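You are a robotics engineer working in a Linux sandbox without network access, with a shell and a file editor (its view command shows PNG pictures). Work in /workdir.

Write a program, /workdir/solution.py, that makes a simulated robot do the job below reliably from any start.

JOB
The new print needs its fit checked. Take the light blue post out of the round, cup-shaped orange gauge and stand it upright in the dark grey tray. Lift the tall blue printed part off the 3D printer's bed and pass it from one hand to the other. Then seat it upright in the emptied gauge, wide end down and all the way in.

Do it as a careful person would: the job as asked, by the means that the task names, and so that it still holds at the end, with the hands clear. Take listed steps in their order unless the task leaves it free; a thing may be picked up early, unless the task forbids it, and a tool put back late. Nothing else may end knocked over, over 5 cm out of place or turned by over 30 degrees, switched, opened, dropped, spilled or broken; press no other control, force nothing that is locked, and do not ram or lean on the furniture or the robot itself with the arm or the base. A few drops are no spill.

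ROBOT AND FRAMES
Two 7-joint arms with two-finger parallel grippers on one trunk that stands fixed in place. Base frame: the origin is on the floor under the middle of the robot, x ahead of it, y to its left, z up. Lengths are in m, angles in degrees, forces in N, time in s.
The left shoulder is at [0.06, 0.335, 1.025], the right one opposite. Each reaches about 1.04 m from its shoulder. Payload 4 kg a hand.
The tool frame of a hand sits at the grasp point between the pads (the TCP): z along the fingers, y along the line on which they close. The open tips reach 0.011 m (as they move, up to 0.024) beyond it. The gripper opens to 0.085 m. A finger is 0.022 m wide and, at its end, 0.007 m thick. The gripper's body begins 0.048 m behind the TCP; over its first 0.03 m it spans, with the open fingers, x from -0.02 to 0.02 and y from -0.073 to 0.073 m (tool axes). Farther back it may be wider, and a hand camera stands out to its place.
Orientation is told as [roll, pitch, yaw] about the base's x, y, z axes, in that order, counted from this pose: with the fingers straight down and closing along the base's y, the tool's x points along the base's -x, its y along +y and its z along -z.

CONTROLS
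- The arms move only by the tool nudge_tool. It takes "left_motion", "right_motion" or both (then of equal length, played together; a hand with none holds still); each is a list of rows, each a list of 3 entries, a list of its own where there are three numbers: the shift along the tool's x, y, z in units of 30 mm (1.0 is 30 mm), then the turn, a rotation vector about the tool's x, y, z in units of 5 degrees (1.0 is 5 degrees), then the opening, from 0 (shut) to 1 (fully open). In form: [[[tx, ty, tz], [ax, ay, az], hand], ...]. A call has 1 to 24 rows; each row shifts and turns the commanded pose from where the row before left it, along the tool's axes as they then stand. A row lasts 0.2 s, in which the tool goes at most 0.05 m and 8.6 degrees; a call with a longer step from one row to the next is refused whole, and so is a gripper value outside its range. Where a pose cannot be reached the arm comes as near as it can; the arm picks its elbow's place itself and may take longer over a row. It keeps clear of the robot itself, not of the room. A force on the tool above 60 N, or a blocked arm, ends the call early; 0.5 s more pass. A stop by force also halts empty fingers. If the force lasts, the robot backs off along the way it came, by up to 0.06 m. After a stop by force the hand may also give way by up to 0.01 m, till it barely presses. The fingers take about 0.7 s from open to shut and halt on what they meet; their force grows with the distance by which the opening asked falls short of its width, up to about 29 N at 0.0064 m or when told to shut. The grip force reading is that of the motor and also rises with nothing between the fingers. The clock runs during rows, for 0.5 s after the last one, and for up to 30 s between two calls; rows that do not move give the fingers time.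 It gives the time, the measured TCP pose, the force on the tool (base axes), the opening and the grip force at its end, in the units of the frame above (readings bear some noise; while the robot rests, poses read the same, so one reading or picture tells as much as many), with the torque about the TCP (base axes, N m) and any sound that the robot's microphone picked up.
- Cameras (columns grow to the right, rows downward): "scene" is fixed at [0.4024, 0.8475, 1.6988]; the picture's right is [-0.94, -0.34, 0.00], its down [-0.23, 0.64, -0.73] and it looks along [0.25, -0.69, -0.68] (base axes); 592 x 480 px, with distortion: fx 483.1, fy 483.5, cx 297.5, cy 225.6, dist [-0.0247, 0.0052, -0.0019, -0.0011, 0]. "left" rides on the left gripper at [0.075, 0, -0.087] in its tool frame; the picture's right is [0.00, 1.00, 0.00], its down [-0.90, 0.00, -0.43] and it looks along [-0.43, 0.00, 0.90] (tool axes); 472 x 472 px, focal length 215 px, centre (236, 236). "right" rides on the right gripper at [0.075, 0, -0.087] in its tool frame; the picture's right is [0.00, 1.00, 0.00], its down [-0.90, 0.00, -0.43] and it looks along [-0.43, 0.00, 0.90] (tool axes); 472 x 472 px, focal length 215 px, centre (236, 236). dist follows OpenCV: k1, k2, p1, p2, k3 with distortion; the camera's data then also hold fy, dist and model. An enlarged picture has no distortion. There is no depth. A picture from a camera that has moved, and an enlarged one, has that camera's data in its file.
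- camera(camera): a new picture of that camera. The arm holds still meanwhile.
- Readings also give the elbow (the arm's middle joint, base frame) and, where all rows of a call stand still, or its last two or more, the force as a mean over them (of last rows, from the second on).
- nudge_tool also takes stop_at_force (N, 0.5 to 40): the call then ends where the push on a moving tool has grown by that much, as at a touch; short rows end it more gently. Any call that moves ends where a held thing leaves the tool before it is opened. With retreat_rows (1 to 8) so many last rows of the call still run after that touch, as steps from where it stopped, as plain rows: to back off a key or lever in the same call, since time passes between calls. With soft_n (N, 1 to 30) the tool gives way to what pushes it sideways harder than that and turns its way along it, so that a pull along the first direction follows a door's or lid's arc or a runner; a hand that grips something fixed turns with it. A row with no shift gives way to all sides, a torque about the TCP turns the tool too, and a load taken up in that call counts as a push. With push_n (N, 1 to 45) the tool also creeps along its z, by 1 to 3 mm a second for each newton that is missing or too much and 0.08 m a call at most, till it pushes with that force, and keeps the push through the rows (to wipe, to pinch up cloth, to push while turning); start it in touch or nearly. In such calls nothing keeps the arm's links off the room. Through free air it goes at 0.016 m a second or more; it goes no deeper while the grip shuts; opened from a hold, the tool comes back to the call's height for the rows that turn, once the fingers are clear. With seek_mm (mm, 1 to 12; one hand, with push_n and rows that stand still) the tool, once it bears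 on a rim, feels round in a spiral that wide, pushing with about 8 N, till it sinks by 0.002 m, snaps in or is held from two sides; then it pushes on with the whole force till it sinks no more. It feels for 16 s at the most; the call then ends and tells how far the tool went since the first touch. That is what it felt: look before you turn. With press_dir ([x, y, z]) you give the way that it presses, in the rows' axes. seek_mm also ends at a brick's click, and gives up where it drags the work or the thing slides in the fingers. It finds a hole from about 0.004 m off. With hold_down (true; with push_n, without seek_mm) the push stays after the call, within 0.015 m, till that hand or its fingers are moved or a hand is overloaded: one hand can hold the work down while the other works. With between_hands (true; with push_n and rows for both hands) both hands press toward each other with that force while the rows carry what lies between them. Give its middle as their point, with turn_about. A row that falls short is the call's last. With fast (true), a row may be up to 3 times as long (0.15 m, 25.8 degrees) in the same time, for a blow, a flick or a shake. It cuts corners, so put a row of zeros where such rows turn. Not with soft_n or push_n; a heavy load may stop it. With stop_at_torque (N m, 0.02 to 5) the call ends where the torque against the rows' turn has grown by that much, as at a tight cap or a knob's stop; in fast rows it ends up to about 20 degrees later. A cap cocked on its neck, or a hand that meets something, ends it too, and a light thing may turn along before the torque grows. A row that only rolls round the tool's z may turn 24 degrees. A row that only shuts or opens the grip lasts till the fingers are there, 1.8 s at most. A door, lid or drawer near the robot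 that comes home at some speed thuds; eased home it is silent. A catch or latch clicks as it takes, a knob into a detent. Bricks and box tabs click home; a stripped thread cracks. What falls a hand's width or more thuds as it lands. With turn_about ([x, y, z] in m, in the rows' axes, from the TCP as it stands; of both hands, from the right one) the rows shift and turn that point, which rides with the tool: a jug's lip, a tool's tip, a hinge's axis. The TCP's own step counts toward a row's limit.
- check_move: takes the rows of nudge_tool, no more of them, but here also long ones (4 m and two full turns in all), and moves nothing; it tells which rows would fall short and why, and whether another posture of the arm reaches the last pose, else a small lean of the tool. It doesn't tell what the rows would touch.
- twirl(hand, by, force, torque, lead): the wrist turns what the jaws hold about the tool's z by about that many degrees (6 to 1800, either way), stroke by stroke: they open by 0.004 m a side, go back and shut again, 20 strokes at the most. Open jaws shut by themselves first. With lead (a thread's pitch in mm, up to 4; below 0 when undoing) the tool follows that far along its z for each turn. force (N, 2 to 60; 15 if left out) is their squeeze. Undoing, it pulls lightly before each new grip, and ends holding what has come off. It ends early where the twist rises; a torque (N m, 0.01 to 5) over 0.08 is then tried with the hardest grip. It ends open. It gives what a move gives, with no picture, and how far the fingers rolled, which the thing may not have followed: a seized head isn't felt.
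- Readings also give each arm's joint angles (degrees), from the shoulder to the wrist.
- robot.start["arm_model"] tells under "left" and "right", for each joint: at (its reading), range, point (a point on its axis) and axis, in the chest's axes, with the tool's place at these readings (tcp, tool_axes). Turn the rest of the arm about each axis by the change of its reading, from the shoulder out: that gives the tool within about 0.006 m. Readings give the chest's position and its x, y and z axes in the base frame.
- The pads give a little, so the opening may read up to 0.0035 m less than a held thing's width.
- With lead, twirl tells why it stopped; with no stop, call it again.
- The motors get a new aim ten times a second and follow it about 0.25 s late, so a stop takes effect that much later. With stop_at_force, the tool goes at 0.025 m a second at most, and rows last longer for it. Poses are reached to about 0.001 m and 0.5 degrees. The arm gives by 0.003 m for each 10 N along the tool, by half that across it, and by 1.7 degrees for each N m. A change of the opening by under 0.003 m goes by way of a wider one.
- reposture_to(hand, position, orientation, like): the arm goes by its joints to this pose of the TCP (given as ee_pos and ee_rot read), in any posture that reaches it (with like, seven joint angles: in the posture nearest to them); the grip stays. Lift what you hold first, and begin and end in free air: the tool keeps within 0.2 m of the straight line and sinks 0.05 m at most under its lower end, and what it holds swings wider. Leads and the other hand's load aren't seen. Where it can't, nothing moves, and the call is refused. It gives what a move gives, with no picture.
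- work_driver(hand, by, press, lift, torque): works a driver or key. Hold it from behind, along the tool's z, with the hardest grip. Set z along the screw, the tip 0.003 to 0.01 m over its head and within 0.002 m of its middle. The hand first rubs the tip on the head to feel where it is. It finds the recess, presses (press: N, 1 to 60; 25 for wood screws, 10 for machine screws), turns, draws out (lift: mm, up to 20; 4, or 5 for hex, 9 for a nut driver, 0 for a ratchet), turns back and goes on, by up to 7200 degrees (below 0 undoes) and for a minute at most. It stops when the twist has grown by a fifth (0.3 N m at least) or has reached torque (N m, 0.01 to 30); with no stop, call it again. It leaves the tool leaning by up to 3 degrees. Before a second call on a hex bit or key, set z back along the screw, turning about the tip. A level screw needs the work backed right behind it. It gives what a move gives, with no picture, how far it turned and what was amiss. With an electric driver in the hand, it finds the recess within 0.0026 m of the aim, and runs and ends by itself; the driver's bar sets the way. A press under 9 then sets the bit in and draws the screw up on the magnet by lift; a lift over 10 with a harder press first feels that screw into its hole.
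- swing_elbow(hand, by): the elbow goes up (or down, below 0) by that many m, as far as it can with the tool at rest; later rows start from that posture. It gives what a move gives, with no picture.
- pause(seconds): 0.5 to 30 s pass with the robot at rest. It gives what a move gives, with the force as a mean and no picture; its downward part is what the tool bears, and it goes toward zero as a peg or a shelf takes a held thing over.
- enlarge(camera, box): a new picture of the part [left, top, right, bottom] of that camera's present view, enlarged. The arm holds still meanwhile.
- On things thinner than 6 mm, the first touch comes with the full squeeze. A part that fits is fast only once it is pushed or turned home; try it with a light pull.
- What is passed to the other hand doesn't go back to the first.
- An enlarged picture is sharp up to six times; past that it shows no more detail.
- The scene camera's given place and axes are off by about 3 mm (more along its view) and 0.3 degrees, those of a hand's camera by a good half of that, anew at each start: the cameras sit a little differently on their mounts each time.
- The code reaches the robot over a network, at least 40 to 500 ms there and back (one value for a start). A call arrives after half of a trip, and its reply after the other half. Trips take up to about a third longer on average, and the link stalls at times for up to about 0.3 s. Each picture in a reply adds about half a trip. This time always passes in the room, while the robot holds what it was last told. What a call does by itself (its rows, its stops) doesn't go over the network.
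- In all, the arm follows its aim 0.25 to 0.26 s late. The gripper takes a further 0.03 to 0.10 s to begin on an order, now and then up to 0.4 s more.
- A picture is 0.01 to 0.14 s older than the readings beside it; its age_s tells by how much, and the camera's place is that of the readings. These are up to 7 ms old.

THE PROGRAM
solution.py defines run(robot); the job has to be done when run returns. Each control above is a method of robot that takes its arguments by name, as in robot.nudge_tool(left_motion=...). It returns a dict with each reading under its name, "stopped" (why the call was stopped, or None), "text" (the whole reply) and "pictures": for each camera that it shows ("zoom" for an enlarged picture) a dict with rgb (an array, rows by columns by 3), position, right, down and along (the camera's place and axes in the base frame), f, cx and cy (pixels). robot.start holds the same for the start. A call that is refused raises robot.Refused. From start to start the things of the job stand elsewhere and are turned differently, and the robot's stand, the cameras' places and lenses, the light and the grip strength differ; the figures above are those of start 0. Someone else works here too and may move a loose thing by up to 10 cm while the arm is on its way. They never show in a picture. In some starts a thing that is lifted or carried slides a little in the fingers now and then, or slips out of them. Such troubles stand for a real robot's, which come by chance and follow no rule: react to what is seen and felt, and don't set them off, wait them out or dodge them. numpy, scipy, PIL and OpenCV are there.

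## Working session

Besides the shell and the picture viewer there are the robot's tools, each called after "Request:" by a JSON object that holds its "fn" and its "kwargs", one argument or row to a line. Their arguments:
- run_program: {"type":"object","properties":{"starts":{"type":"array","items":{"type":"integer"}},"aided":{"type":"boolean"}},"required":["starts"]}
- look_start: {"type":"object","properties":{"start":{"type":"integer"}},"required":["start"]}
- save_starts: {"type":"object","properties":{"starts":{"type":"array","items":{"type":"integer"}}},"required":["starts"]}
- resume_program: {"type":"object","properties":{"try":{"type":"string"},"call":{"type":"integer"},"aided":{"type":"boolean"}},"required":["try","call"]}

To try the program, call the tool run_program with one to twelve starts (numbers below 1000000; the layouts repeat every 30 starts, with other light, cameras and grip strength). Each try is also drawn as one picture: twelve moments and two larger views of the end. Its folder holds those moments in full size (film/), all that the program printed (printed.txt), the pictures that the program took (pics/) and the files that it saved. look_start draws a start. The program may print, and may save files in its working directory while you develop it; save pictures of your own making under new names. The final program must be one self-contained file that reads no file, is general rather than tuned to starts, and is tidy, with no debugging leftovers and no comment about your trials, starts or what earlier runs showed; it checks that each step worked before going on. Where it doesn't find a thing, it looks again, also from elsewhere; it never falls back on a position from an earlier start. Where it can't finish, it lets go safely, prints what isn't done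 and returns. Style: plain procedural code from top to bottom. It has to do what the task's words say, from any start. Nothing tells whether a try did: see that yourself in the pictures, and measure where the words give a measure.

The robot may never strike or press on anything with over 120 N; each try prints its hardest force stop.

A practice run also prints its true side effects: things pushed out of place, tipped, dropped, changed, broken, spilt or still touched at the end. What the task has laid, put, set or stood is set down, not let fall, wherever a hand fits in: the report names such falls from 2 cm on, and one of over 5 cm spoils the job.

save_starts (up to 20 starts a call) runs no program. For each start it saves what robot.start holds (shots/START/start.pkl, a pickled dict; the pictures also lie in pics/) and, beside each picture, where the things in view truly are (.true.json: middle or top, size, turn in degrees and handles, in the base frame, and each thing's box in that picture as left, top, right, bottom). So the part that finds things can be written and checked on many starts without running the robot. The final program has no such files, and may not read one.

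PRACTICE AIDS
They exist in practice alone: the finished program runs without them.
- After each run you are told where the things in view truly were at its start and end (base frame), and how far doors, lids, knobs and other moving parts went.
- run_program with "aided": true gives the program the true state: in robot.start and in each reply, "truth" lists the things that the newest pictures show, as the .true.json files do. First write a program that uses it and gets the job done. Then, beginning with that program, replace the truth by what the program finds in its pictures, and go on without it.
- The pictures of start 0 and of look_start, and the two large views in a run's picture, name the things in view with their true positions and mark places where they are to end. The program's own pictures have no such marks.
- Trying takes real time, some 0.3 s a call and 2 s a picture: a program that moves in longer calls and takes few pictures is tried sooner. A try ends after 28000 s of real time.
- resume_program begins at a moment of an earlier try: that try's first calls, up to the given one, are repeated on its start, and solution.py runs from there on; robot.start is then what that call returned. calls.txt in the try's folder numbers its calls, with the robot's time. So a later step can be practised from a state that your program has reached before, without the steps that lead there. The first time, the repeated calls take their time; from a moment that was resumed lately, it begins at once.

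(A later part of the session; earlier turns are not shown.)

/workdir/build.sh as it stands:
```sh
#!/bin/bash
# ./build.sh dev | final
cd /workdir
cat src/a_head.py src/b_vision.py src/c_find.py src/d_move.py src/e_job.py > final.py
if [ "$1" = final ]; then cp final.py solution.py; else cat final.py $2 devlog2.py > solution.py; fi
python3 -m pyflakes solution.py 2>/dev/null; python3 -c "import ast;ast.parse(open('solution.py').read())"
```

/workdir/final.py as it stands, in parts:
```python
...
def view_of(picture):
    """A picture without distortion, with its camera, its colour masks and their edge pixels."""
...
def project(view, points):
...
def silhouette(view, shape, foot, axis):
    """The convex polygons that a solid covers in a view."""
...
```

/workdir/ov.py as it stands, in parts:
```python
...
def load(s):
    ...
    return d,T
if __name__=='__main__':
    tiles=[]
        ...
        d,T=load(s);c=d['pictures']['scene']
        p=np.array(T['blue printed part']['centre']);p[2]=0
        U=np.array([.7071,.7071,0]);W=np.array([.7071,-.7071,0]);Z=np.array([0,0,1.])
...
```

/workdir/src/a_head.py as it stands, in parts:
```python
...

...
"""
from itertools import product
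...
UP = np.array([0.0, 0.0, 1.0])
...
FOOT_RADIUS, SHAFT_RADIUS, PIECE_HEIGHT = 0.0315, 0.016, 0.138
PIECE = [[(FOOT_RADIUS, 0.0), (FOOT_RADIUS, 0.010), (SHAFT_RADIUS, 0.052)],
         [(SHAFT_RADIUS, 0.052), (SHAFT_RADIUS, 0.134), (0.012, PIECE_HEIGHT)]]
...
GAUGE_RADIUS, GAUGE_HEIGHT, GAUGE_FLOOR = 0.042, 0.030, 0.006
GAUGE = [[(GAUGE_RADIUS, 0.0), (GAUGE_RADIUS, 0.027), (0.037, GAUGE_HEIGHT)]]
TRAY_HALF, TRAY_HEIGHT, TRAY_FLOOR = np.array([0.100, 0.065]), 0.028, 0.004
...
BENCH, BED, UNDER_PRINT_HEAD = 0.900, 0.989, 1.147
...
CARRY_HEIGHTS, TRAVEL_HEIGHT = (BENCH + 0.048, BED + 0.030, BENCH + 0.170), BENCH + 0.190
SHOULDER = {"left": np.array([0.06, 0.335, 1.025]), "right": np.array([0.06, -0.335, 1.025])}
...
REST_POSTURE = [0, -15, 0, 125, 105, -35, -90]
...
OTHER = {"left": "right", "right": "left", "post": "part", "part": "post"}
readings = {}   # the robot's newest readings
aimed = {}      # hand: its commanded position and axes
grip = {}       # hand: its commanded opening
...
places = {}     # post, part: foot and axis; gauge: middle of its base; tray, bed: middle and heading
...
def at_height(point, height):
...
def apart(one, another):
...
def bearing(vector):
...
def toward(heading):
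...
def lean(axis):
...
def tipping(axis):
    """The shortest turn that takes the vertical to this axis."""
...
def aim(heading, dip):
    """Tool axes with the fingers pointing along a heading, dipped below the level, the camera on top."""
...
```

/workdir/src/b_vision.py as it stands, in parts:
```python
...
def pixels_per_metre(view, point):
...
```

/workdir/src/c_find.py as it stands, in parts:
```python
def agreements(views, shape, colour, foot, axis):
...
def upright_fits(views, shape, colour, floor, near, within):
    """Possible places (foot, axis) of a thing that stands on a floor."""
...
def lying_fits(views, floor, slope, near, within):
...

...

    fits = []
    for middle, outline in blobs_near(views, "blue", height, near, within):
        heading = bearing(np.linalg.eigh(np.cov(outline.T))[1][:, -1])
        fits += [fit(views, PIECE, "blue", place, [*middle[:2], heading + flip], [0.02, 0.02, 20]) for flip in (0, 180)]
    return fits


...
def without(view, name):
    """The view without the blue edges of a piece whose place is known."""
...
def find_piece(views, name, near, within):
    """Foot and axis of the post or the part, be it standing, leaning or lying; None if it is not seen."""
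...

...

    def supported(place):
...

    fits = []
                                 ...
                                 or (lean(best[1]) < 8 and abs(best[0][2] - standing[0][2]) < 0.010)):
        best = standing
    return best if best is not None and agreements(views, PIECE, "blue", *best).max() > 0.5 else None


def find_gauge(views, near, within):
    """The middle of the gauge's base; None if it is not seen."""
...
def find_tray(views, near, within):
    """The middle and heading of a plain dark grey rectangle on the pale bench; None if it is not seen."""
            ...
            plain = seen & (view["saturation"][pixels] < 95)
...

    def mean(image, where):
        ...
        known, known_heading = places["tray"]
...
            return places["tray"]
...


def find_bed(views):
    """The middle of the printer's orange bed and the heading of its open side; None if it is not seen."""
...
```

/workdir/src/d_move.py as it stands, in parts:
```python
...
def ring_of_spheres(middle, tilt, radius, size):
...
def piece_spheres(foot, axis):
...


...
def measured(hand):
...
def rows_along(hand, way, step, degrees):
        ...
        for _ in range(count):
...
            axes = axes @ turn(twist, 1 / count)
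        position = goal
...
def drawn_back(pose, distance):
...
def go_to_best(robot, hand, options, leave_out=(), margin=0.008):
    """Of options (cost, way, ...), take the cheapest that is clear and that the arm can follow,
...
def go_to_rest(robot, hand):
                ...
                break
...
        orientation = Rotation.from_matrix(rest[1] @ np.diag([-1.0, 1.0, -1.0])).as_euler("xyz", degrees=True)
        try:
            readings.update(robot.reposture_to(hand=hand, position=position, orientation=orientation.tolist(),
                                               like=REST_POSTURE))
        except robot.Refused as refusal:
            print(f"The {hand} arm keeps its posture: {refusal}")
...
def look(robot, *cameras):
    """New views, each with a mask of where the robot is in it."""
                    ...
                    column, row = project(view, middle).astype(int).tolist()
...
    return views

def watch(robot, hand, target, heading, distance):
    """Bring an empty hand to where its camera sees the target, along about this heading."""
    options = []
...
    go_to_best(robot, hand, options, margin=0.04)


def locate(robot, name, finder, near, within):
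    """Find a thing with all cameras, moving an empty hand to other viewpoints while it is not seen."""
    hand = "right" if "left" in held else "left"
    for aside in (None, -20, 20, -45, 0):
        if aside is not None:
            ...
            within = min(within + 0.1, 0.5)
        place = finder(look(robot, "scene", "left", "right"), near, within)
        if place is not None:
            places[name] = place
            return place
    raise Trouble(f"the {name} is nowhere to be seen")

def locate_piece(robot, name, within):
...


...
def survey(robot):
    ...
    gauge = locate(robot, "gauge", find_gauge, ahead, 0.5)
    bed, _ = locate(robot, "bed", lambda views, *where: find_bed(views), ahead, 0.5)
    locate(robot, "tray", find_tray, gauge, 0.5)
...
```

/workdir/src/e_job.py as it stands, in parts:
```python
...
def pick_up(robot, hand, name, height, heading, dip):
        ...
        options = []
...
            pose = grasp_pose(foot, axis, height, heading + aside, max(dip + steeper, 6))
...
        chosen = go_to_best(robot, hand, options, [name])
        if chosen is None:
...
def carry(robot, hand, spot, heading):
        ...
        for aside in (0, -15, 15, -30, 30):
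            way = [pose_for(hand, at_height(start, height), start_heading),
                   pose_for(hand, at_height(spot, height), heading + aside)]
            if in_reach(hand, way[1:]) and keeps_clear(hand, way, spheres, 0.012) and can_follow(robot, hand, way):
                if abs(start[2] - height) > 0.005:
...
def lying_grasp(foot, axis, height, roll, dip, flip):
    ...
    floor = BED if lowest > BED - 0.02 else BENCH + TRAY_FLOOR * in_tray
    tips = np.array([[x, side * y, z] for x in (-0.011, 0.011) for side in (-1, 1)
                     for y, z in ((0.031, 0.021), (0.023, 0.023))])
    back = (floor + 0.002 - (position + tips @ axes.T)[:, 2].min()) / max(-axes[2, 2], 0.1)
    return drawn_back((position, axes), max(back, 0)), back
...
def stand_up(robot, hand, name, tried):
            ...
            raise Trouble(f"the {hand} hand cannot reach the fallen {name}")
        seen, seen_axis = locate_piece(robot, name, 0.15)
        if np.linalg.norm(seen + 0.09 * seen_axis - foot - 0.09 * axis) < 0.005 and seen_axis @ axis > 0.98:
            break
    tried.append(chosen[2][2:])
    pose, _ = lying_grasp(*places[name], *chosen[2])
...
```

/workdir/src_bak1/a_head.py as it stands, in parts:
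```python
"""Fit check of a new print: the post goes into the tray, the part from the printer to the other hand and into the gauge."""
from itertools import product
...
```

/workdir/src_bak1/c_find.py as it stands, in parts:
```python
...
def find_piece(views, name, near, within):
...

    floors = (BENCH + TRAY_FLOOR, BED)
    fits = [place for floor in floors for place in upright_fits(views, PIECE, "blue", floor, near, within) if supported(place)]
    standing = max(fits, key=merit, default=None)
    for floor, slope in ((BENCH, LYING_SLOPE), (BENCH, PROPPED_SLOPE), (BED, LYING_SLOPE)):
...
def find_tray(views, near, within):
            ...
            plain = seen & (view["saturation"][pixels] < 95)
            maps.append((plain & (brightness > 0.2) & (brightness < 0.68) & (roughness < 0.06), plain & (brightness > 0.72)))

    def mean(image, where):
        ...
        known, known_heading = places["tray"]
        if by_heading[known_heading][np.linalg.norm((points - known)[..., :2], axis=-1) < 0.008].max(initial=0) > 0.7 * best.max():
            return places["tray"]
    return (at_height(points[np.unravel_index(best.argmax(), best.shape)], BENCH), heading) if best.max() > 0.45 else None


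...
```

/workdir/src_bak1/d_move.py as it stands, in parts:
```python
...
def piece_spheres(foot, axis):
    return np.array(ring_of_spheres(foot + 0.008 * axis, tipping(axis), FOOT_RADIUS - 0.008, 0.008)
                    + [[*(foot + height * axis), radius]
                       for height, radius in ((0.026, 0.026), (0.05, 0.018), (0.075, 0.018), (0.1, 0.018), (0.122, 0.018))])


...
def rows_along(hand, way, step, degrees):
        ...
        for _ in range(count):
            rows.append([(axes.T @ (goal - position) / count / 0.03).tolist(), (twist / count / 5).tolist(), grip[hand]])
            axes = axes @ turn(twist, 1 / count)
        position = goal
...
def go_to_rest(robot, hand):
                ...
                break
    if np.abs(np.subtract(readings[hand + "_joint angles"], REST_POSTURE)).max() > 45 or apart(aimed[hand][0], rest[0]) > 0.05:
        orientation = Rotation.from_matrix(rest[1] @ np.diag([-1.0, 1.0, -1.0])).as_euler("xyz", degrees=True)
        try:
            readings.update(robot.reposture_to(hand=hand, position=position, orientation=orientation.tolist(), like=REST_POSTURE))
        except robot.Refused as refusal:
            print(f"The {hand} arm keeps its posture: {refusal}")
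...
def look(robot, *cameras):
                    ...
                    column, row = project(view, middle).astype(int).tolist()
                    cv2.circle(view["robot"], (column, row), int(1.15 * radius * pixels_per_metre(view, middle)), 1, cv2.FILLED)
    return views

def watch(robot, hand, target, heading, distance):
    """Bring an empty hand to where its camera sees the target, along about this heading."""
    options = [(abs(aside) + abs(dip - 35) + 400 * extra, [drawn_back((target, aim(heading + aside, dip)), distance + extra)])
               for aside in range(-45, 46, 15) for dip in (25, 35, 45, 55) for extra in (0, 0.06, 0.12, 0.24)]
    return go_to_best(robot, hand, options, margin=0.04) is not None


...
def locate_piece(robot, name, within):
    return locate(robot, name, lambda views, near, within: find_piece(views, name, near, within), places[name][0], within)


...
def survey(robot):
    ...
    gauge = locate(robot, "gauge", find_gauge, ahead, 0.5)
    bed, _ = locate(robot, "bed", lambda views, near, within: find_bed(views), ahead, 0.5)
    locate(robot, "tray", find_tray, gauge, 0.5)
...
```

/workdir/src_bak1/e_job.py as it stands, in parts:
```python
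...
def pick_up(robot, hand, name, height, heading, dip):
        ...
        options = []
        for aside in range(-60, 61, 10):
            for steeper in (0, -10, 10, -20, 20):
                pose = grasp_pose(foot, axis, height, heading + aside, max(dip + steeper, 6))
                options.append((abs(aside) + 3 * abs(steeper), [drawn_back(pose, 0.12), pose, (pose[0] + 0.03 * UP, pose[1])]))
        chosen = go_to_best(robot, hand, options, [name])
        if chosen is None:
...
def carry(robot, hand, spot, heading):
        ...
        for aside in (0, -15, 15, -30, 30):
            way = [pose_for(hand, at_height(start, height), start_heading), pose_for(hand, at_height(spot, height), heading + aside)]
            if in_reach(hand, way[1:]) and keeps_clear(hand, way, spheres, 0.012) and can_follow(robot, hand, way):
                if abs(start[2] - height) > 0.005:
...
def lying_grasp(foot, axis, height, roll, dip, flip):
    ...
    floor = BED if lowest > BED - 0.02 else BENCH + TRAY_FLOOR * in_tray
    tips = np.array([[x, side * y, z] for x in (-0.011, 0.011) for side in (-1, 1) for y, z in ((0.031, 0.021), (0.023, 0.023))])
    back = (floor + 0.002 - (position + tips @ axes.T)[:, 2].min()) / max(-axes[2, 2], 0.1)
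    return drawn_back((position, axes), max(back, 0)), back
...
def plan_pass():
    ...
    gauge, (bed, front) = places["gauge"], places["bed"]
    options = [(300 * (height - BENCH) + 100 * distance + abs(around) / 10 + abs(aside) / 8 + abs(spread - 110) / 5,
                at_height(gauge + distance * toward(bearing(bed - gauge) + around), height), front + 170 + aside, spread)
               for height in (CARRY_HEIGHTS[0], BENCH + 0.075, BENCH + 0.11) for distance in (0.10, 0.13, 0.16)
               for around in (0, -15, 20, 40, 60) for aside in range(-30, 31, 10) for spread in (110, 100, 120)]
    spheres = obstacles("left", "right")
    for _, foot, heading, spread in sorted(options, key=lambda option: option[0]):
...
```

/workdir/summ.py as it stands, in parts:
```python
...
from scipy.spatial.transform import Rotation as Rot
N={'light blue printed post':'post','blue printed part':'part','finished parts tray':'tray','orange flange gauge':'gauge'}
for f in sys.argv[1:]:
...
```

Request:
{"fn": "save_starts", "kwargs": {
  "starts": [60,61,62,63,64,65,66,67,68,69,70,71,72,73,74,75,76,77,78,79]
}}

```text
shots/60: start.pkl, pics/000_scene.true.json, pics/000_right.true.json, pics/000_left.true.json
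shots/61: start.pkl, pics/000_scene.true.json, pics/000_right.true.json, pics/000_left.true.json
shots/62: start.pkl, pics/000_scene.true.json, pics/000_right.true.json, pics/000_left.true.json
shots/63: start.pkl, pics/000_scene.true.json, pics/000_right.true.json, pics/000_left.true.json
shots/64: start.pkl, pics/000_scene.true.json, pics/000_right.true.json, pics/000_left.true.json
shots/65: start.pkl, pics/000_scene.true.json, pics/000_right.true.json, pics/000_left.true.json
shots/66: start.pkl, pics/000_scene.true.json, pics/000_right.true.json, pics/000_left.true.json
shots/67: start.pkl, pics/000_scene.true.json, pics/000_right.true.json, pics/000_left.true.json
shots/68: start.pkl, pics/000_scene.true.json, pics/000_right.true.json, pics/000_left.true.json
shots/69: start.pkl, pics/000_scene.true.json, pics/000_right.true.json, pics/000_left.true.json
shots/70: start.pkl, pics/000_scene.true.json, pics/000_right.true.json, pics/000_left.true.json
shots/71: start.pkl, pics/000_scene.true.json, pics/000_right.true.json, pics/000_left.true.json
shots/72: start.pkl, pics/000_scene.true.json, pics/000_right.true.json, pics/000_left.true.json
shots/73: start.pkl, pics/000_scene.true.json, pics/000_right.true.json, pics/000_left.true.json
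shots/74: start.pkl, pics/000_scene.true.json, pics/000_right.true.json, pics/000_left.true.json
shots/75: start.pkl, pics/000_scene.true.json, pics/000_right.true.json, pics/000_left.true.json
shots/76: start.pkl, pics/000_scene.true.json, pics/000_right.true.json, pics/000_left.true.json
shots/77: start.pkl, pics/000_scene.true.json, pics/000_right.true.json, pics/000_left.true.json
shots/78: start.pkl, pics/000_scene.true.json, pics/000_right.true.json, pics/000_left.true.json
shots/79: start.pkl, pics/000_scene.true.json, pics/000_right.true.json, pics/000_left.true.json
```

```bash
cd /workdir && cp -r src src_bak1 && python3 - <<'EOF'
def sub(p, pairs):
    s=open(p).read()
    for a,b in pairs:
        assert s.count(a)==1,(p,a,s.count(a))
        s=s.replace(a,b)
    open(p,'w').write(s)
sub('src/a_head.py',[('"""Fit check of a new print: the post goes into the tray, the part from the printer to the other hand and into the gauge."""',
'''"""Fit check of a new print.

The left hand stands the post in the tray, lifts the part off the printer's bed and passes it to the right hand,
which seats it in the gauge. Things are found by fitting their outlines to the pictures. A step that does not
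work ends with the hands cleared, and is tried again from a fresh look.
"""''')])
sub('src/c_find.py',[
('''    floors = (BENCH + TRAY_FLOOR, BED)
    fits = [place for floor in floors for place in upright_fits(views, PIECE, "blue", floor, near, within) if supported(place)]
''','''    fits = []
    for floor in (BENCH + TRAY_FLOOR, BED):
        fits += filter(supported, upright_fits(views, PIECE, "blue", floor, near, within))
'''),
('''            maps.append((plain & (brightness > 0.2) & (brightness < 0.68) & (roughness < 0.06), plain & (brightness > 0.72)))
''','''            grey = plain & (brightness > 0.2) & (brightness < 0.68) & (roughness < 0.06)
            maps.append((grey, plain & (brightness > 0.72)))
'''),
('''        if by_heading[known_heading][np.linalg.norm((points - known)[..., :2], axis=-1) < 0.008].max(initial=0) > 0.7 * best.max():
            return places["tray"]
    return (at_height(points[np.unravel_index(best.argmax(), best.shape)], BENCH), heading) if best.max() > 0.45 else None
''','''        there = np.linalg.norm((points - known)[..., :2], axis=-1) < 0.008
        if by_heading[known_heading][there].max(initial=0) > 0.7 * best.max():
            return places["tray"]
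    middle = points[np.unravel_index(best.argmax(), best.shape)]
    return (at_height(middle, BENCH), heading) if best.max() > 0.45 else None
''')])
sub('src/d_move.py',[
('''    return np.array(ring_of_spheres(foot + 0.008 * axis, tipping(axis), FOOT_RADIUS - 0.008, 0.008)
                    + [[*(foot + height * axis), radius]
                       for height, radius in ((0.026, 0.026), (0.05, 0.018), (0.075, 0.018), (0.1, 0.018), (0.122, 0.018))])
''','''    rim = ring_of_spheres(foot + 0.008 * axis, tipping(axis), FOOT_RADIUS - 0.008, 0.008)
    shaft = [[*(foot + height * axis), 0.018] for height in (0.05, 0.075, 0.1, 0.122)]
    return np.array(rim + [[*(foot + 0.026 * axis), 0.026]] + shaft)
'''),
('''            rows.append([(axes.T @ (goal - position) / count / 0.03).tolist(), (twist / count / 5).tolist(), grip[hand]])
''','''            stride = axes.T @ (goal - position) / count
            rows.append([(stride / 0.03).tolist(), (twist / count / 5).tolist(), grip[hand]])
'''),
('''    if np.abs(np.subtract(readings[hand + "_joint angles"], REST_POSTURE)).max() > 45 or apart(aimed[hand][0], rest[0]) > 0.05:
''','''    awkward = np.abs(np.subtract(readings[hand + "_joint angles"], REST_POSTURE)).max() > 45
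    if awkward or apart(aimed[hand][0], rest[0]) > 0.05:
'''),
('''            readings.update(robot.reposture_to(hand=hand, position=position, orientation=orientation.tolist(), like=REST_POSTURE))
''','''            readings.update(robot.reposture_to(hand=hand, position=position, orientation=orientation.tolist(),
                                               like=REST_POSTURE))
'''),
('''                    cv2.circle(view["robot"], (column, row), int(1.15 * radius * pixels_per_metre(view, middle)), 1, cv2.FILLED)
''','''                    size = int(1.15 * radius * pixels_per_metre(view, middle))
                    cv2.circle(view["robot"], (column, row), size, 1, cv2.FILLED)
'''),
('''    options = [(abs(aside) + abs(dip - 35) + 400 * extra, [drawn_back((target, aim(heading + aside, dip)), distance + extra)])
               for aside in range(-45, 46, 15) for dip in (25, 35, 45, 55) for extra in (0, 0.06, 0.12, 0.24)]
    return go_to_best(robot, hand, options, margin=0.04) is not None
''','''    options = []
    for aside, dip, extra in product(range(-45, 46, 15), (25, 35, 45, 55), (0, 0.06, 0.12, 0.24)):
        pose = drawn_back((target, aim(heading + aside, dip)), distance + extra)
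        options.append((abs(aside) + abs(dip - 35) + 400 * extra, [pose]))
    go_to_best(robot, hand, options, margin=0.04)
'''),
('''    return locate(robot, name, lambda views, near, within: find_piece(views, name, near, within), places[name][0], within)
''','''    return locate(robot, name, lambda views, *where: find_piece(views, name, *where), places[name][0], within)
'''),
('lambda views, near, within: find_bed(views)','lambda views, *where: find_bed(views)')])
sub('src/e_job.py',[
('''        for aside in range(-60, 61, 10):
            for steeper in (0, -10, 10, -20, 20):
                pose = grasp_pose(foot, axis, height, heading + aside, max(dip + steeper, 6))
                options.append((abs(aside) + 3 * abs(steeper), [drawn_back(pose, 0.12), pose, (pose[0] + 0.03 * UP, pose[1])]))
''','''        for aside, steeper in product(range(-60, 61, 10), (0, -10, 10, -20, 20)):
            pose = grasp_pose(foot, axis, height, heading + aside, max(dip + steeper, 6))
            lifted = pose[0] + 0.03 * UP, pose[1]
            options.append((abs(aside) + 3 * abs(steeper), [drawn_back(pose, 0.12), pose, lifted]))
'''),
('''            way = [pose_for(hand, at_height(start, height), start_heading), pose_for(hand, at_height(spot, height), heading + aside)]
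''','''            way = [pose_for(hand, at_height(start, height), start_heading),
                   pose_for(hand, at_height(spot, height), heading + aside)]
'''),
('''    tips = np.array([[x, side * y, z] for x in (-0.011, 0.011) for side in (-1, 1) for y, z in ((0.031, 0.021), (0.023, 0.023))])
''','''    tips = np.array([[x, side * y, z] for x in (-0.011, 0.011) for side in (-1, 1)
                     for y, z in ((0.031, 0.021), (0.023, 0.023))])
'''),
('''    options = [(300 * (height - BENCH) + 100 * distance + abs(around) / 10 + abs(aside) / 8 + abs(spread - 110) / 5,
                at_height(gauge + distance * toward(bearing(bed - gauge) + around), height), front + 170 + aside, spread)
               for height in (CARRY_HEIGHTS[0], BENCH + 0.075, BENCH + 0.11) for distance in (0.10, 0.13, 0.16)
               for around in (0, -15, 20, 40, 60) for aside in range(-30, 31, 10) for spread in (110, 100, 120)]
''','''    options = []
    for height, distance, around in product((CARRY_HEIGHTS[0], BENCH + 0.075, BENCH + 0.11), (0.10, 0.13, 0.16),
                                            (0, -15, 20, 40, 60)):
        foot = at_height(gauge + distance * toward(bearing(bed - gauge) + around), height)
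        for aside, spread in product(range(-30, 31, 10), (110, 100, 120)):
            cost = 300 * (height - BENCH) + 100 * distance + abs(around) / 10 + abs(aside) / 8 + abs(spread - 110) / 5
            options.append((cost, foot, front + 170 + aside, spread))
''')])
EOF
./build.sh dev; grep -n '.\{121,\}' src/*.py; cat ov.py
cat > t8.py <<'EOF'
import time,sys
from ov import load
exec(open('src/a_head.py').read()+open('src/b_vision.py').read()+open('src/c_find.py').read().replace('    middle = points[np.un','    globals()["BEST"]=best.max()\n    middle = points[np.un')+open('src/d_move.py').read())
class R:
    def __init__(s,d): s.d=d
    def camera(s,camera): return s.d
def one(s):
    d,T=load(s);t0=time.time();places.clear();readings.update(d)
    for hand in SHOULDER: aimed[hand],grip[hand]=measured(hand),1.0
    vs=look(R(d),'scene','left','right')
    def e(x,n): return None if x is None else np.round(1000*(x-T[n]['centre'])[:2]).astype(int) if n in T else '?'
    ahead = SHOULDER["left"] + 0.65 * toward(-10)
    g=places['gauge']=find_gauge(vs,ahead,.5)
    if g is None: return f'{s} NO GAUGE'
    b=find_bed(vs)
    places['bed']=b or (at_height(np.array(T['blue printed part']['centre']),BED),135)
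    t=find_tray(vs,g,.5)
    places["post"], places["part"] = (g + GAUGE_FLOOR * UP, UP), (places['bed'][0], UP)
    p=find_piece(vs,'post',g,.3)
    q=find_piece(vs,'part',places['bed'][0],.3)
    return ' '.join(map(str,(s,'g',e(g,'orange flange gauge'),'post',p and (e(p[0],'light blue printed post'),round(lean(p[1]))),'part',q and (e(q[0],'blue printed part'),round(lean(q[1]))),'tray',np.round(BEST,2),t and e(t[0],'finished parts tray'),'bed',b and (e(b[0],'blue printed part'),round(b[1]))))).replace('array','')
if __name__=='__main__':
    from multiprocessing import Pool
    for l in Pool(4).imap(one,range(int(sys.argv[1]),int(sys.argv[2]))): print(l)
EOF
nproc; time python3 t8.py 60 80
```

```text
import json,pickle,numpy as np,cv2
def proj(c,P):
    d=np.atleast_2d(P)-np.array(c['position'])
    z=d@np.array(c['along']);x=d@np.array(c['right'])/z;y=d@np.array(c['down'])/z
    if 'dist' in c:
        k1,k2,p1,p2,k3=c['dist'];r2=x*x+y*y;k=1+k1*r2+k2*r2*r2+k3*r2**3
        x,y=x*k+2*p1*x*y+p2*(r2+2*x*x),y*k+p1*(r2+2*y*y)+2*p2*x*y
    return np.c_[c['cx']+c['f']*x,c['cy']+c.get('fy',c['f'])*y]
def ray(c,u,v):
    d=np.array(c['along'])+np.array(c['right'])*(u-c['cx'])/c['f']+np.array(c['down'])*(v-c['cy'])/c.get('fy',c['f'])
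    return d/np.linalg.norm(d)
def load(s):
    d=pickle.load(open(f'shots/{s}/start.pkl','rb'))
    T={x['name']:x for x in json.load(open(f'shots/{s}/pics/000_scene.true.json'))['things']}
    return d,T
if __name__=='__main__':
    tiles=[]
    for s in [3,7,24,4]:
        d,T=load(s);c=d['pictures']['scene']
        p=np.array(T['blue printed part']['centre']);p[2]=0
        U=np.array([.7071,.7071,0]);W=np.array([.7071,-.7071,0]);Z=np.array([0,0,1.])
        im=cv2.resize(c['rgb'],None,fx=3,fy=3,interpolation=cv2.INTER_CUBIC)
        im=(255*(im/255.)**0.6).astype(np.uint8)
        def line(a,b,col):
            q=(proj(c,[p+a[0]*U+a[1]*W+a[2]*Z,p+b[0]*U+b[1]*W+b[2]*Z])+.5)*3
            cv2.line(im,tuple(q[0].astype(int)),tuple(q[1].astype(int)),col,1,cv2.LINE_AA)
        w=0.0
        for u in [-.2,-.15,-.1,0,.1,.15,.2]: line((u,w,.9),(u,w,1.35),(0,255,0))
        for z in [.9,1.0,1.1,1.2,1.25,1.3,1.35]: line((-.2,w,z),(.2,w,z),(255,255,0))
        cu,cv=(proj(c,p+1.1*Z)[0]*3).astype(int)
        x0=max(0,cu-400);y0=max(0,cv-420)
        tiles.append(cv2.copyMakeBorder(im,0,900,0,900,0)[y0:y0+760,x0:x0+800])
    cv2.imwrite('v/a.png',np.vstack([np.hstack(tiles[:2]),np.hstack(tiles[2:])])[:,:,::-1])
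2
60 g [0 2] post (([2, 2]), 0) part (([ -59, -103]), 0) tray 0.72 [4 3] bed None
61 g [-10  -4] post (([-7,  1]), 0) part (([-10, -10]), 0) tray 1.27 [-16 -11] bed (([-17,  -2]), 134)
62 g [ 1 -1] post (([3, 0]), 0) part (([-12, -55]), 60) tray 0.75 [3 8] bed (([-6,  1]), 134)
63 g [-2  2] post (([-5,  1]), 0) part (([-29, -35]), 68) tray 0.78 [-8  0] bed None
64 g [ 3 -9] post (([-6, -1]), 5) part (([  6, -11]), 0) tray 0.73 [ -2 -15] bed (([-5, -6]), 135)
65 g [ 1 -2] post (([ 3, -1]), 0) part (([ -63, -128]), 0) tray 0.68 [ 6 13] bed None
66 g [ 2 -1] post (([4, 0]), 0) part (([ 4, -5]), 0) tray 0.83 [5 3] bed (([-8,  8]), 135)
67 g [ 1 -2] post (([ 1, -1]), 0) part (([ 4, -5]), 0) tray 0.63 [-6  1] bed (([-9,  6]), 134)
68 g [ 0 -2] post (([ 1, -2]), 0) part (([ 2, -7]), 0) tray 0.81 [1 3] bed None
69 g [2 2] post (([1, 1]), 0) part (([3, 6]), 0) tray 0.83 [ 1 13] bed (([-5, 15]), 134)
70 g [0 0] post (([-2, -2]), 0) part (([ 0, -1]), 0) tray 0.8 [2 6] bed (([-6,  6]), 134)
71 g [-1 -1] post (([-1, -1]), 0) part (([ 0, -4]), 0) tray 0.76 [1 3] bed (([-6,  3]), 134)
72 g [0 1] post (([1, 1]), 0) part (([ 8, -8]), 0) tray 0.86 [ 1 -2] bed (([1, 0]), 136)
73 g [0 2] post (([1, 3]), 0) part (([0, 5]), 0) tray 0.9 [3 6] bed (([-4, 12]), 134)
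74 g [ 2 -1] post (([ 2, -2]), 0) part (([ 4, -6]), 0) tray 0.75 [ 0 12] bed None
75 g [-2 -2] post (([ 0, -1]), 0) part (([-14, -50]), 60) tray 1.08 [-13  -9] bed (([-12,   3]), 135)
76 g [1 0] post (([2, 0]), 0) part (([ -8, -15]), 75) tray 0.73 [ 4 17] bed (([-7, 19]), 135)
77 g [1 1] post (([2, 3]), 0) part (([ -1, -35]), 97) tray 0.71 [9 2] bed (([3, 2]), 135)
78 g [1 2] post (([2, 3]), 0) part (([ 3, -7]), 0) tray 0.8 [3 1] bed (([-5,  0]), 135)
79 g [-1 -1] post (([-3, -1]), 0) part (([  0, -70]), 56) tray 0.65 [-2  9] bed (([-10,   5]), 134)
real	0m31.744s
user	1m1.796s
sys	0m0.460s
```

```bash
cd /workdir && python3 - <<'EOF'
from ov import *
tiles=[]
for s in [60,62,63,75,76,77,79,65]:
    d,T=load(s);c=d['pictures']['scene'];b=T['blue printed part']['box'];u,v=(b[0]+b[2])//2,(b[1]+b[3])//2
    im=cv2.copyMakeBorder(c['rgb'],100,100,100,100,0)[v+20:v+180,u+20:u+180]
    im=cv2.resize(im,(400,400),interpolation=cv2.INTER_CUBIC);cv2.putText(im,str(s),(5,25),0,.8,(255,255,0),2);tiles.append(im)
cv2.imwrite('v/a.png',np.vstack([np.hstack(tiles[:4]),np.hstack(tiles[4:])])[:,:,::-1])
EOF
cat replay.py
```

```text
import sys,os,itertools,pickle
os.environ['OMP_NUM_THREADS']=os.environ['OPENBLAS_NUM_THREADS']='1'
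exec(open('dv.py').read())
if sys.argv[1]=='old': exec(open('/tmp/d_old.py').read()+open('/tmp/e_old.py').read())
class R:
    def __init__(s,G): s.G={f['cam']:f['pic'] for f in G}
    def camera(s,camera): return {'pictures':{camera:s.G[camera]}}
def groups(run):
    G=[]
    for f in frames(run):
        if G and (f['i']!=G[-1]['i']+1 or f['stack']!=G[-1]['stack'] or f['cam'] in [g['cam'] for g in G]): yield G;G=[]
        G.append(f)
    yield G
def one(run):
    out=[]
    for G in groups(run):
        f=G[-1];st=f['stack'];T=f['T'];rb=R(G)
        for d,k in((places,'places'),(held,'held'),(aimed,'aimed'),(grip,'grip')): d.clear();d.update(G[0]['state'][k])
        readings.update(f['now']);tag=(run[5:],G[0]['i'])
        def perr(kind,m,p):
            out.append((kind,tag,m,None if p is None else 1000*(p[0]+.069*p[1]-T[m]['centre']),None if p is None else lean(p[1])-T[m]['tilt']))
        if 'part' not in places: continue
        if 'locate' in st:
            V=look(rb,*[g['cam'] for g in G]);g=find_gauge(V,places['gauge'],.15)
            out.append(('gauge'+('@seat' if 'seat_part' in st and 'right' in held else ''),tag,'gauge',None if g is None else 1000*level(g-T['gauge']['centre']),0))
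            if 'locate_piece' in st:
                for m in('post','part'):
                    if m not in [h[0] for h in held.values()]: perr('piece',m,find_piece(V,m,places[m][0],.2))
        elif 'fit_in_hand' in st:
            h=G[0]['cam'];p,A=measured(h)
            if 'close_on' in st:
                m=min(('post','part'),key=lambda m:apart(places[m][0],p));fo,ax=A.T@(places[m][0]-p),A.T@places[m][1]
            else: m,fo,ax=held[h]
            s=fit_in_hand(rb,h,m,fo,ax,len(G)>1)
            perr('close' if 'close_on' in st else 'hold%d'%len(G),m,s and (p+A@s[0],A@s[1]))
        elif 'pick_up' in st:
            h=G[0]['cam'];m=min(('post','part'),key=lambda m:apart(places[m][0],measured(h)[0]+.08*measured(h)[1][:,2]))
            perr('pick',m,find_piece(look(rb,h),m,places[m][0],.05))
    return out
from multiprocessing import Pool
res=sum(Pool(os.cpu_count()).map(one,sys.argv[2:],1),[])
for kind in sorted({r[0] for r in res}):
    rs=[r for r in res if r[0]==kind];e=np.array([np.linalg.norm(r[3]) for r in rs if r[3] is not None])
    print(kind,len(rs),'none',len(rs)-len(e),'err50/90/99/max',np.percentile(e,[50,90,99,100]).round(1),'tilt',round(max(abs(r[4]) for r in rs if r[3] is not None),1),
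      'worst',[(r[1],r[2]) for r in sorted((r for r in rs if r[3] is not None),key=lambda r:-np.linalg.norm(r[3]))[:2]],'none:',[(r[1],r[2]) for r in rs if r[3] is None][:3])
```

View /workdir/v/a.png

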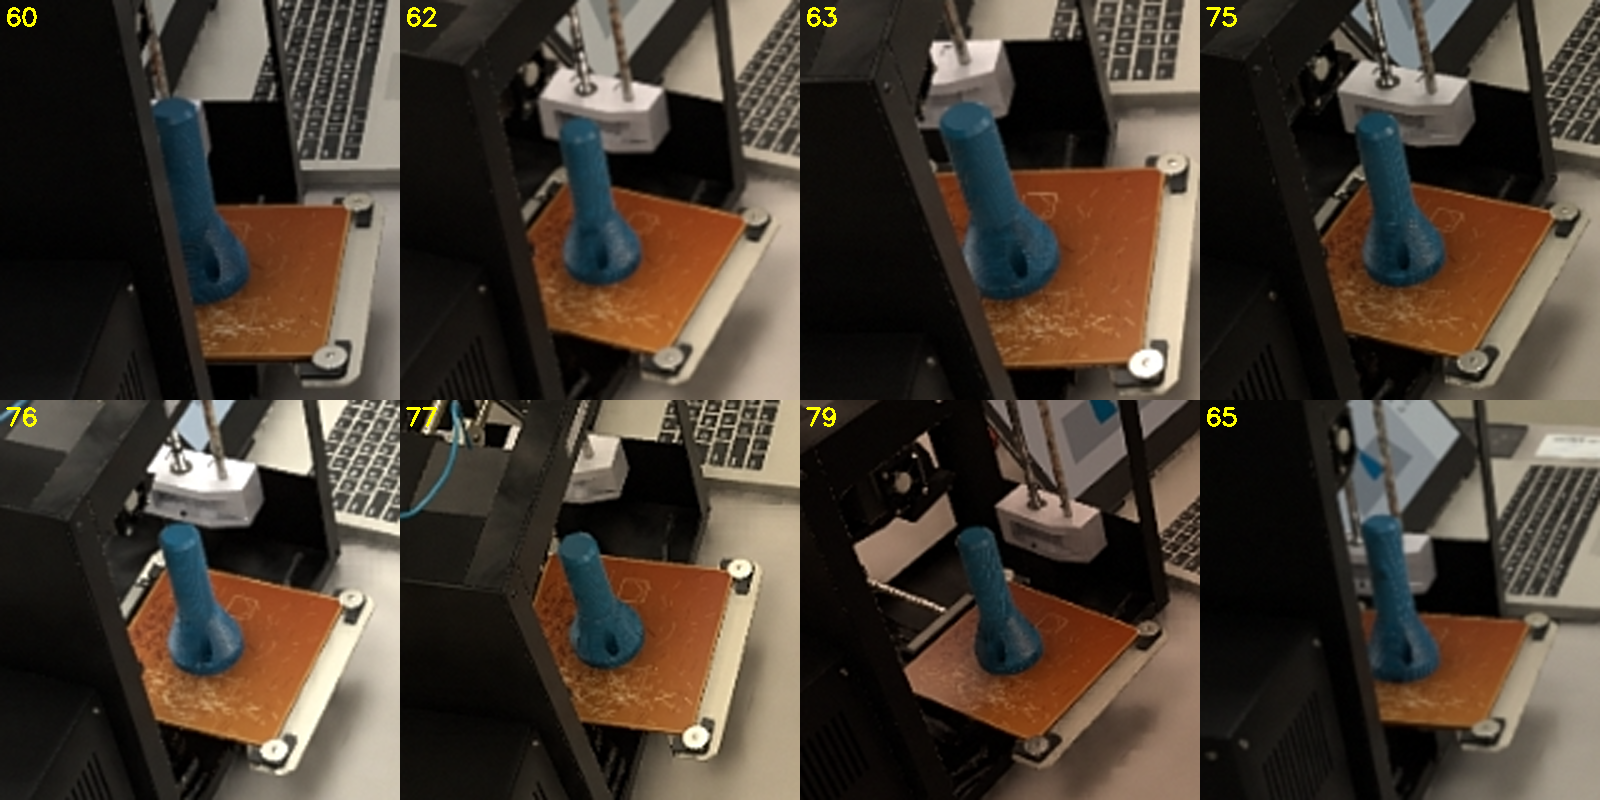

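```bash
cd /workdir && cat > t9.py <<'EOF'
exec(open('t8.py').read().split('def one')[0])
tiles=[]
for s in [60,62,63,75,76,77,79,65]:
    d,T=load(s);places.clear();readings.update(d)
    for hand in SHOULDER: aimed[hand],grip[hand]=measured(hand),1.0
    vs=look(R(d),'scene','left','right')
    g=places['gauge']=at_height(np.array(T['orange flange gauge']['centre']),BENCH)
    tr=at_height(np.array(T['blue printed part']['centre']),BED)
    places['bed']=(tr,135);places['post']=(g+GAUGE_FLOOR*UP,UP)
    q=find_piece(vs,'part',tr,.3)
    V=[without(v,'post') for v in vs]
    st=upright_fits(V,PIECE,'blue',BED,tr,.3)
    print(s,np.round(1000*(q[0]-tr)),round(lean(q[1])),agreements(V,PIECE,'blue',*q).round(2),'standing',[(np.round(1000*(p[0]-tr)).tolist(),agreements(V,PIECE,'blue',*p).round(2).tolist()) for p in st])
    v=vs[0];u0,v0=project(v,tr+.06*UP).astype(int)-50
    im=np.stack([v['value']]*3,-1).astype(np.uint8);im[...,2]=np.where(v['blue']>0,255,im[...,2])
    im=cv2.resize(im[v0:v0+100,u0:u0+100],(400,400),interpolation=cv2.INTER_NEAREST)
    for p,c in((q,(255,0,0)),(st[0],(0,255,0))):
        for poly in silhouette(v,PIECE,*p): cv2.polylines(im,[((poly-[u0,v0]+.5)*4).astype(np.int32)],True,c,1)
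    tiles.append(im)
cv2.imwrite('v/a.png',np.vstack([np.hstack(tiles[:4]),np.hstack(tiles[4:])])[:,:,::-1])
EOF
python3 t9.py
```

```text
60 [ -59. -103.  -85.] 0 [0.78 0.   0.  ] standing [([-5.0, -4.0, -0.0], [0.46, 0.0, 0.0])]
62 [-12. -55. -55.] 60 [0.95 0.   0.  ] standing [([-2.0, -7.0, -0.0], [0.77, 0.0, 0.0])]
63 [-29. -35. -61.] 68 [0.82 0.   0.  ] standing [([-10.0, 2.0, -0.0], [0.58, 0.0, 0.0])]
75 [-14. -50. -52.] 60 [0.97 0.   0.  ] standing [([-5.0, -6.0, -0.0], [0.84, 0.0, 0.0])]
76 [ -8. -15. -46.] 75 [0.92 0.   0.  ] standing [([-3.0, 12.0, -0.0], [0.7, 0.0, 0.0]), ([-3.0, 13.0, -0.0], [0.71, 0.0, 0.0])]
77 [ -1. -35. -58.] 97 [1. 0. 0.] standing [([7.0, -3.0, -0.0], [0.68, 0.0, 0.0]), ([104.0, -203.0, 0.0], [0.25, 0.0, 0.0]), ([91.0, -260.0, 0.0], [0.43, 0.0, 0.0])]
79 [  0. -70. -61.] 56 [0.9 0.  0. ] standing [([-2.0, -14.0, 0.0], [0.8, 0.0, 0.0]), ([-2.0, -14.0, -0.0], [0.8, 0.0, 0.0])]
65 [ -63. -128.  -85.] 0 [0.88 0.   0.  ] standing [([-10.0, -1.0, -0.0], [0.79, 0.0, 0.0]), ([-118.0, -255.0, -0.0], [0.13, 0.0, 0.0])]
```

View /workdir/v/a.png

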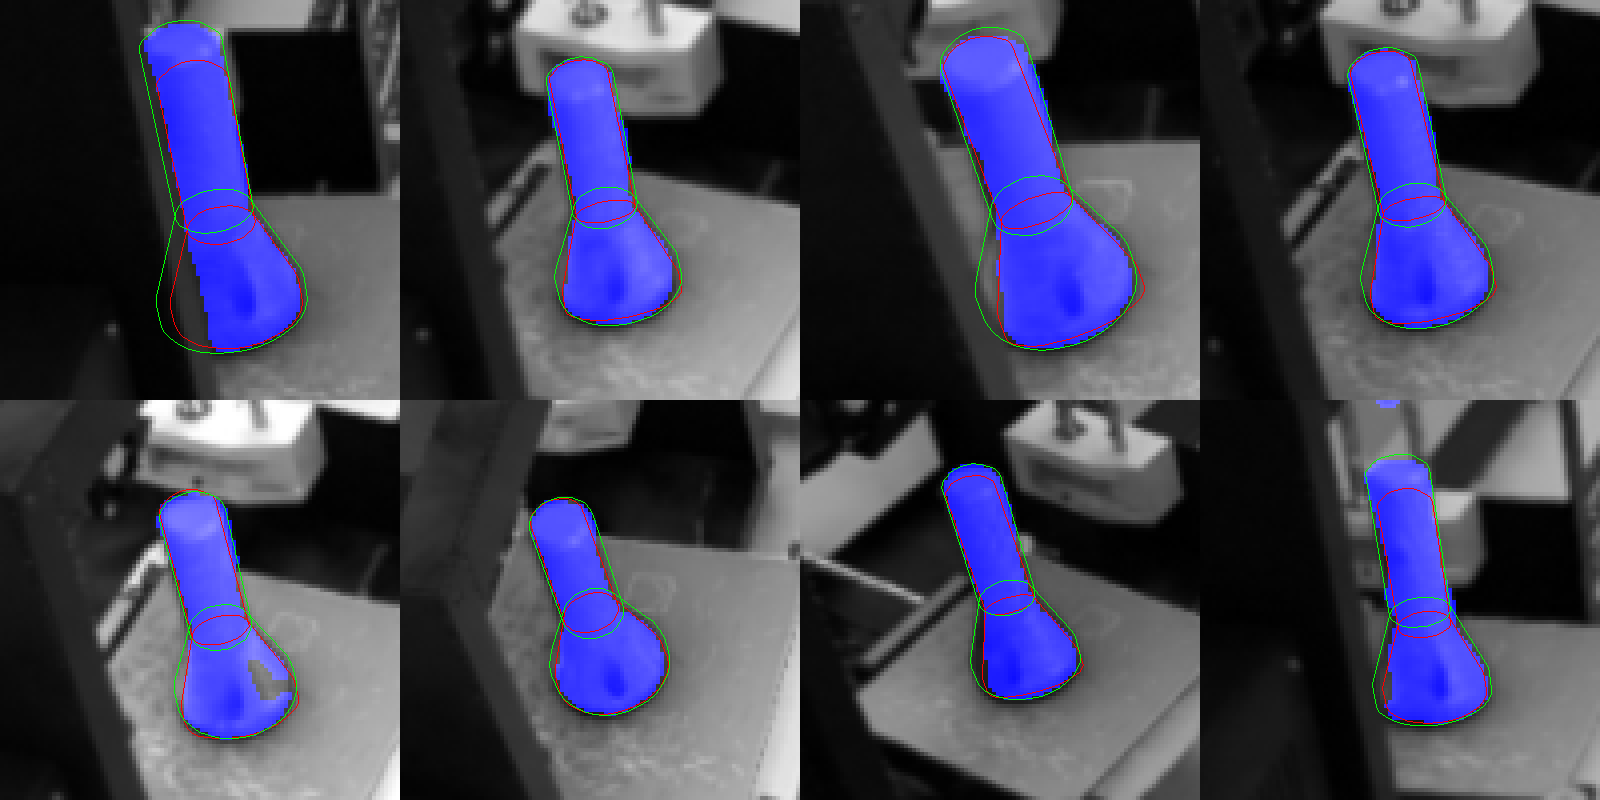

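```bash
cd /workdir && cat > edit.py <<'EOF'
def sub(p, pairs):
    s=open(p).read()
    for a,b in pairs:
        assert s.count(a)==1,(p,a,s.count(a))
        s=s.replace(a,b)
    open(p,'w').write(s)
EOF
python3 - <<'EOF'
from edit import sub
sub('src/c_find.py',[
('''    fits = []
    for floor in (BENCH + TRAY_FLOOR, BED):
        fits += filter(supported, upright_fits(views, PIECE, "blue", floor, near, within))
    standing = max(fits, key=merit, default=None)
''','''    def convincing(place):
        close = np.array([pixels_per_metre(view, place[0] + 0.07 * place[1]) > 750 for view in views])
        return (agreements(views, PIECE, "blue", *place) > 0.3) @ (1 + close) >= 2

    fits = []
    for floor in (BENCH + TRAY_FLOOR, BED):
        fits += filter(supported, upright_fits(views, PIECE, "blue", floor, near, within))
    standing = max(fits, key=merit, default=None)
    unmoved = max((place for place in fits if apart(place[0], near) < 0.03), key=merit, default=None)
'''),
('''        best = standing
    return best''','''        best = standing
    if best is None or not convincing(best):
        # One distant view cannot tell a standing piece from one that lies farther off; it only confirms a place.
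        best = unmoved
    return best''')])
sub('src/d_move.py',[
('''    hand = "right" if "left" in held else "left"
    for aside in (None, -20, 20, -45, 0):''','''    hand, earlier = "right" if "left" in held else "left", []
    for aside in (None, -20, 20, -45, 0):'''),
('''        place = finder(look(robot, "scene", "left", "right"), near, within)
        if place is not None:
            places[name] = place
            return place
''','''        views = look(robot, "scene", OTHER[hand], hand)
        place = finder(views + earlier, near, within)
        if place is not None:
            places[name] = place
            return place
        earlier = views[-1:]
''')])
sub('src/e_job.py',[
('''        seen, seen_axis = locate_piece(robot, name, 0.15)
        if np''','''        seen, seen_axis = locate_piece(robot, name, 0.15)
        if lean(seen_axis) < 45:
            return let_go(robot, hand)
        if np''')])
EOF
./build.sh dev; python3 t8.py 60 80; python3 - <<'EOF'
exec(open('t8.py').read().split('def one')[0])
o=[]
for s in list(range(40))+list(range(60,80)):
    d,T=load(s);v=view_of(d['pictures']['scene']);o.append(max(pixels_per_metre(v,np.array(T[n]['centre'])) for n in('blue printed part','light blue printed post','finished parts tray') if n in T))
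print(np.sort(o).round()[[0,30,-3,-2,-1]])
EOF
```

```text
60 g [0 2] post (([2, 2]), 0) part None tray 0.72 [4 3] bed None
61 g [-10  -4] post (([-7,  1]), 0) part (([-10, -10]), 0) tray 1.27 [-16 -11] bed (([-17,  -2]), 134)
62 g [ 1 -1] post (([3, 0]), 0) part (([-2, -7]), 0) tray 0.75 [3 8] bed (([-6,  1]), 134)
63 g [-2  2] post (([-5,  1]), 0) part (([-10,   2]), 0) tray 0.78 [-8  0] bed None
64 g [ 3 -9] post (([-6, -1]), 5) part (([  6, -11]), 0) tray 0.73 [ -2 -15] bed (([-5, -6]), 135)
65 g [ 1 -2] post (([ 3, -1]), 0) part (([-10,  -1]), 0) tray 0.68 [ 6 13] bed None
66 g [ 2 -1] post (([4, 0]), 0) part (([ 4, -5]), 0) tray 0.83 [5 3] bed (([-8,  8]), 135)
67 g [ 1 -2] post (([ 1, -1]), 0) part (([ 4, -5]), 0) tray 0.63 [-6  1] bed (([-9,  6]), 134)
68 g [ 0 -2] post (([ 1, -2]), 0) part (([ 2, -7]), 0) tray 0.81 [1 3] bed None
69 g [2 2] post (([1, 1]), 0) part (([3, 6]), 0) tray 0.83 [ 1 13] bed (([-5, 15]), 134)
70 g [0 0] post (([-2, -2]), 0) part (([ 0, -1]), 0) tray 0.8 [2 6] bed (([-6,  6]), 134)
71 g [-1 -1] post (([-1, -1]), 0) part (([ 0, -4]), 0) tray 0.76 [1 3] bed (([-6,  3]), 134)
72 g [0 1] post (([1, 1]), 0) part (([ 8, -8]), 0) tray 0.86 [ 1 -2] bed (([1, 0]), 136)
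73 g [0 2] post (([1, 3]), 0) part (([0, 5]), 0) tray 0.9 [3 6] bed (([-4, 12]), 134)
74 g [ 2 -1] post (([ 2, -2]), 0) part (([ 4, -6]), 0) tray 0.75 [ 0 12] bed None
75 g [-2 -2] post (([ 0, -1]), 0) part (([-5, -6]), 0) tray 1.08 [-13  -9] bed (([-12,   3]), 135)
76 g [1 0] post (([2, 0]), 0) part (([-3, 13]), 0) tray 0.73 [ 4 17] bed (([-7, 19]), 135)
77 g [1 1] post (([2, 3]), 0) part (([ 7, -3]), 0) tray 0.71 [9 2] bed (([3, 2]), 135)
78 g [1 2] post (([2, 3]), 0) part (([ 3, -7]), 0) tray 0.8 [3 1] bed (([-5,  0]), 135)
79 g [-1 -1] post (([-3, -1]), 0) part (([ -2, -14]), 0) tray 0.65 [-2  9] bed (([-10,   5]), 134)
[436. 534. 647. 652. 680.]
```

```bash
cd /workdir && cat dv.py | head -30; time python3 replay.py new runs/016_* runs/018_* runs/021_*
```

```text
import pickle,sys,glob,time
exec(open('src/a_head.py').read()+open('src/b_vision.py').read()+open('src/c_find.py').read()+open('src/d_move.py').read()+open('src/e_job.py').read())
np.set_printoptions(suppress=True,linewidth=200)
N={'light blue printed post':'post','blue printed part':'part','finished parts tray':'tray','orange flange gauge':'gauge'}
def frames(run):
    log=pickle.load(open(run+'/spy.pkl','rb'));now={};T={}
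    for i,e in enumerate(log):
        n,k,r=e[:3];now.update(r);T={**T,**{N[t['name']]:t for t in r.get('truth',[]) if t['name'] in N}}
        if n in('camera','enlarge'):
            yield dict(i=i,cam=k['camera'],pic=list(r['pictures'].values())[0],T=T,now=dict(now),stack=e[3] if len(e)>3 else [],state=e[4] if len(e)>4 else {})
def draw(pic,things=(),colour='blue',scale=1.5):
    v=view_of(pic);im=cv2.resize(pic['rgb'],None,fx=scale,fy=scale,interpolation=cv2.INTER_CUBIC)
    for b in v[colour+' blobs']:
        for p in b: cv2.circle(im,tuple(((p+.5)*scale).astype(int)),0,(255,255,0))
    for (shape,f,a),c in zip(things,[(255,0,0),(0,255,0),(255,0,255)]):
        for P in silhouette(v,shape,f,a): cv2.polylines(im,[((P+.5)*scale*16-8).astype(np.int32)],True,c,1,cv2.LINE_AA,4)
    return im
def sheet(ims,cols,name='v/a.png'):
    h=max(i.shape[0] for i in ims);w=max(i.shape[1] for i in ims)
    ims=[cv2.copyMakeBorder(i,0,h-i.shape[0],0,w-i.shape[1],0) for i in ims]+[np.zeros((h,w,3),np.uint8)]*(-len(ims)%cols)
    cv2.imwrite(name,np.vstack([np.hstack(ims[k:k+cols]) for k in range(0,len(ims),cols)])[:,:,::-1])
close 132 none 0 err50/90/99/max [2.3 3.6 5.1 6.5] tilt 7.4 worst [(('021_start37', 28), 'post'), (('021_start37', 83), 'part')] none: []
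gauge 374 none 1 err50/90/99/max [ 1.7  4.1 13.1 13.3] tilt 0 worst [(('016_start46', 60), 'gauge'), (('016_start46', 57), 'gauge')] none: [(('018_start50', 240), 'gauge')]
gauge@seat 39 none 3 err50/90/99/max [1.8 3.8 4.8 4.8] tilt 0 worst [(('016_start50', 149), 'gauge'), (('016_start50', 139), 'gauge')] none: [(('016_start33', 116), 'gauge'), (('016_start46', 148), 'gauge'), (('016_start50', 134), 'gauge')]
hold1 370 none 0 err50/90/99/max [ 2.3  5.9  7.6 15.3] tilt 4.7 worst [(('021_start43', 101), 'part'), (('021_start37', 97), 'part')] none: []
hold2 33 none 0 err50/90/99/max [2.3 4.  5.5 5.9] tilt 1.0 worst [(('016_start50', 198), 'part'), (('016_start50', 127), 'part')] none: []
pick 104 none 5 err50/90/99/max [3.5 5.  7.1 7.5] tilt 0.0 worst [(('021_start37', 24), 'post'), (('016_start50', 173), 'part')] none: [(('021_start32', 17), 'post'), (('021_start43', 17), 'post'), (('021_start48', 17), 'post')]
piece 531 none 4 err50/90/99/max [ 2.4  4.4  9.3 13.5] tilt 7.4 worst [(('021_start32', 78), 'post'), (('021_start32', 118), 'post')] none: [(('018_start36', 83), 'part'), (('018_start50', 131), 'post'), (('018_start50', 183), 'post')]
real	8m56.419s
user	17m4.019s
sys	0m1.762s
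```

```bash
cd /workdir && ./build.sh final && wc -l solution.py && grep -n "truth\|open(" solution.py
```

```text
1102 solution.py
```

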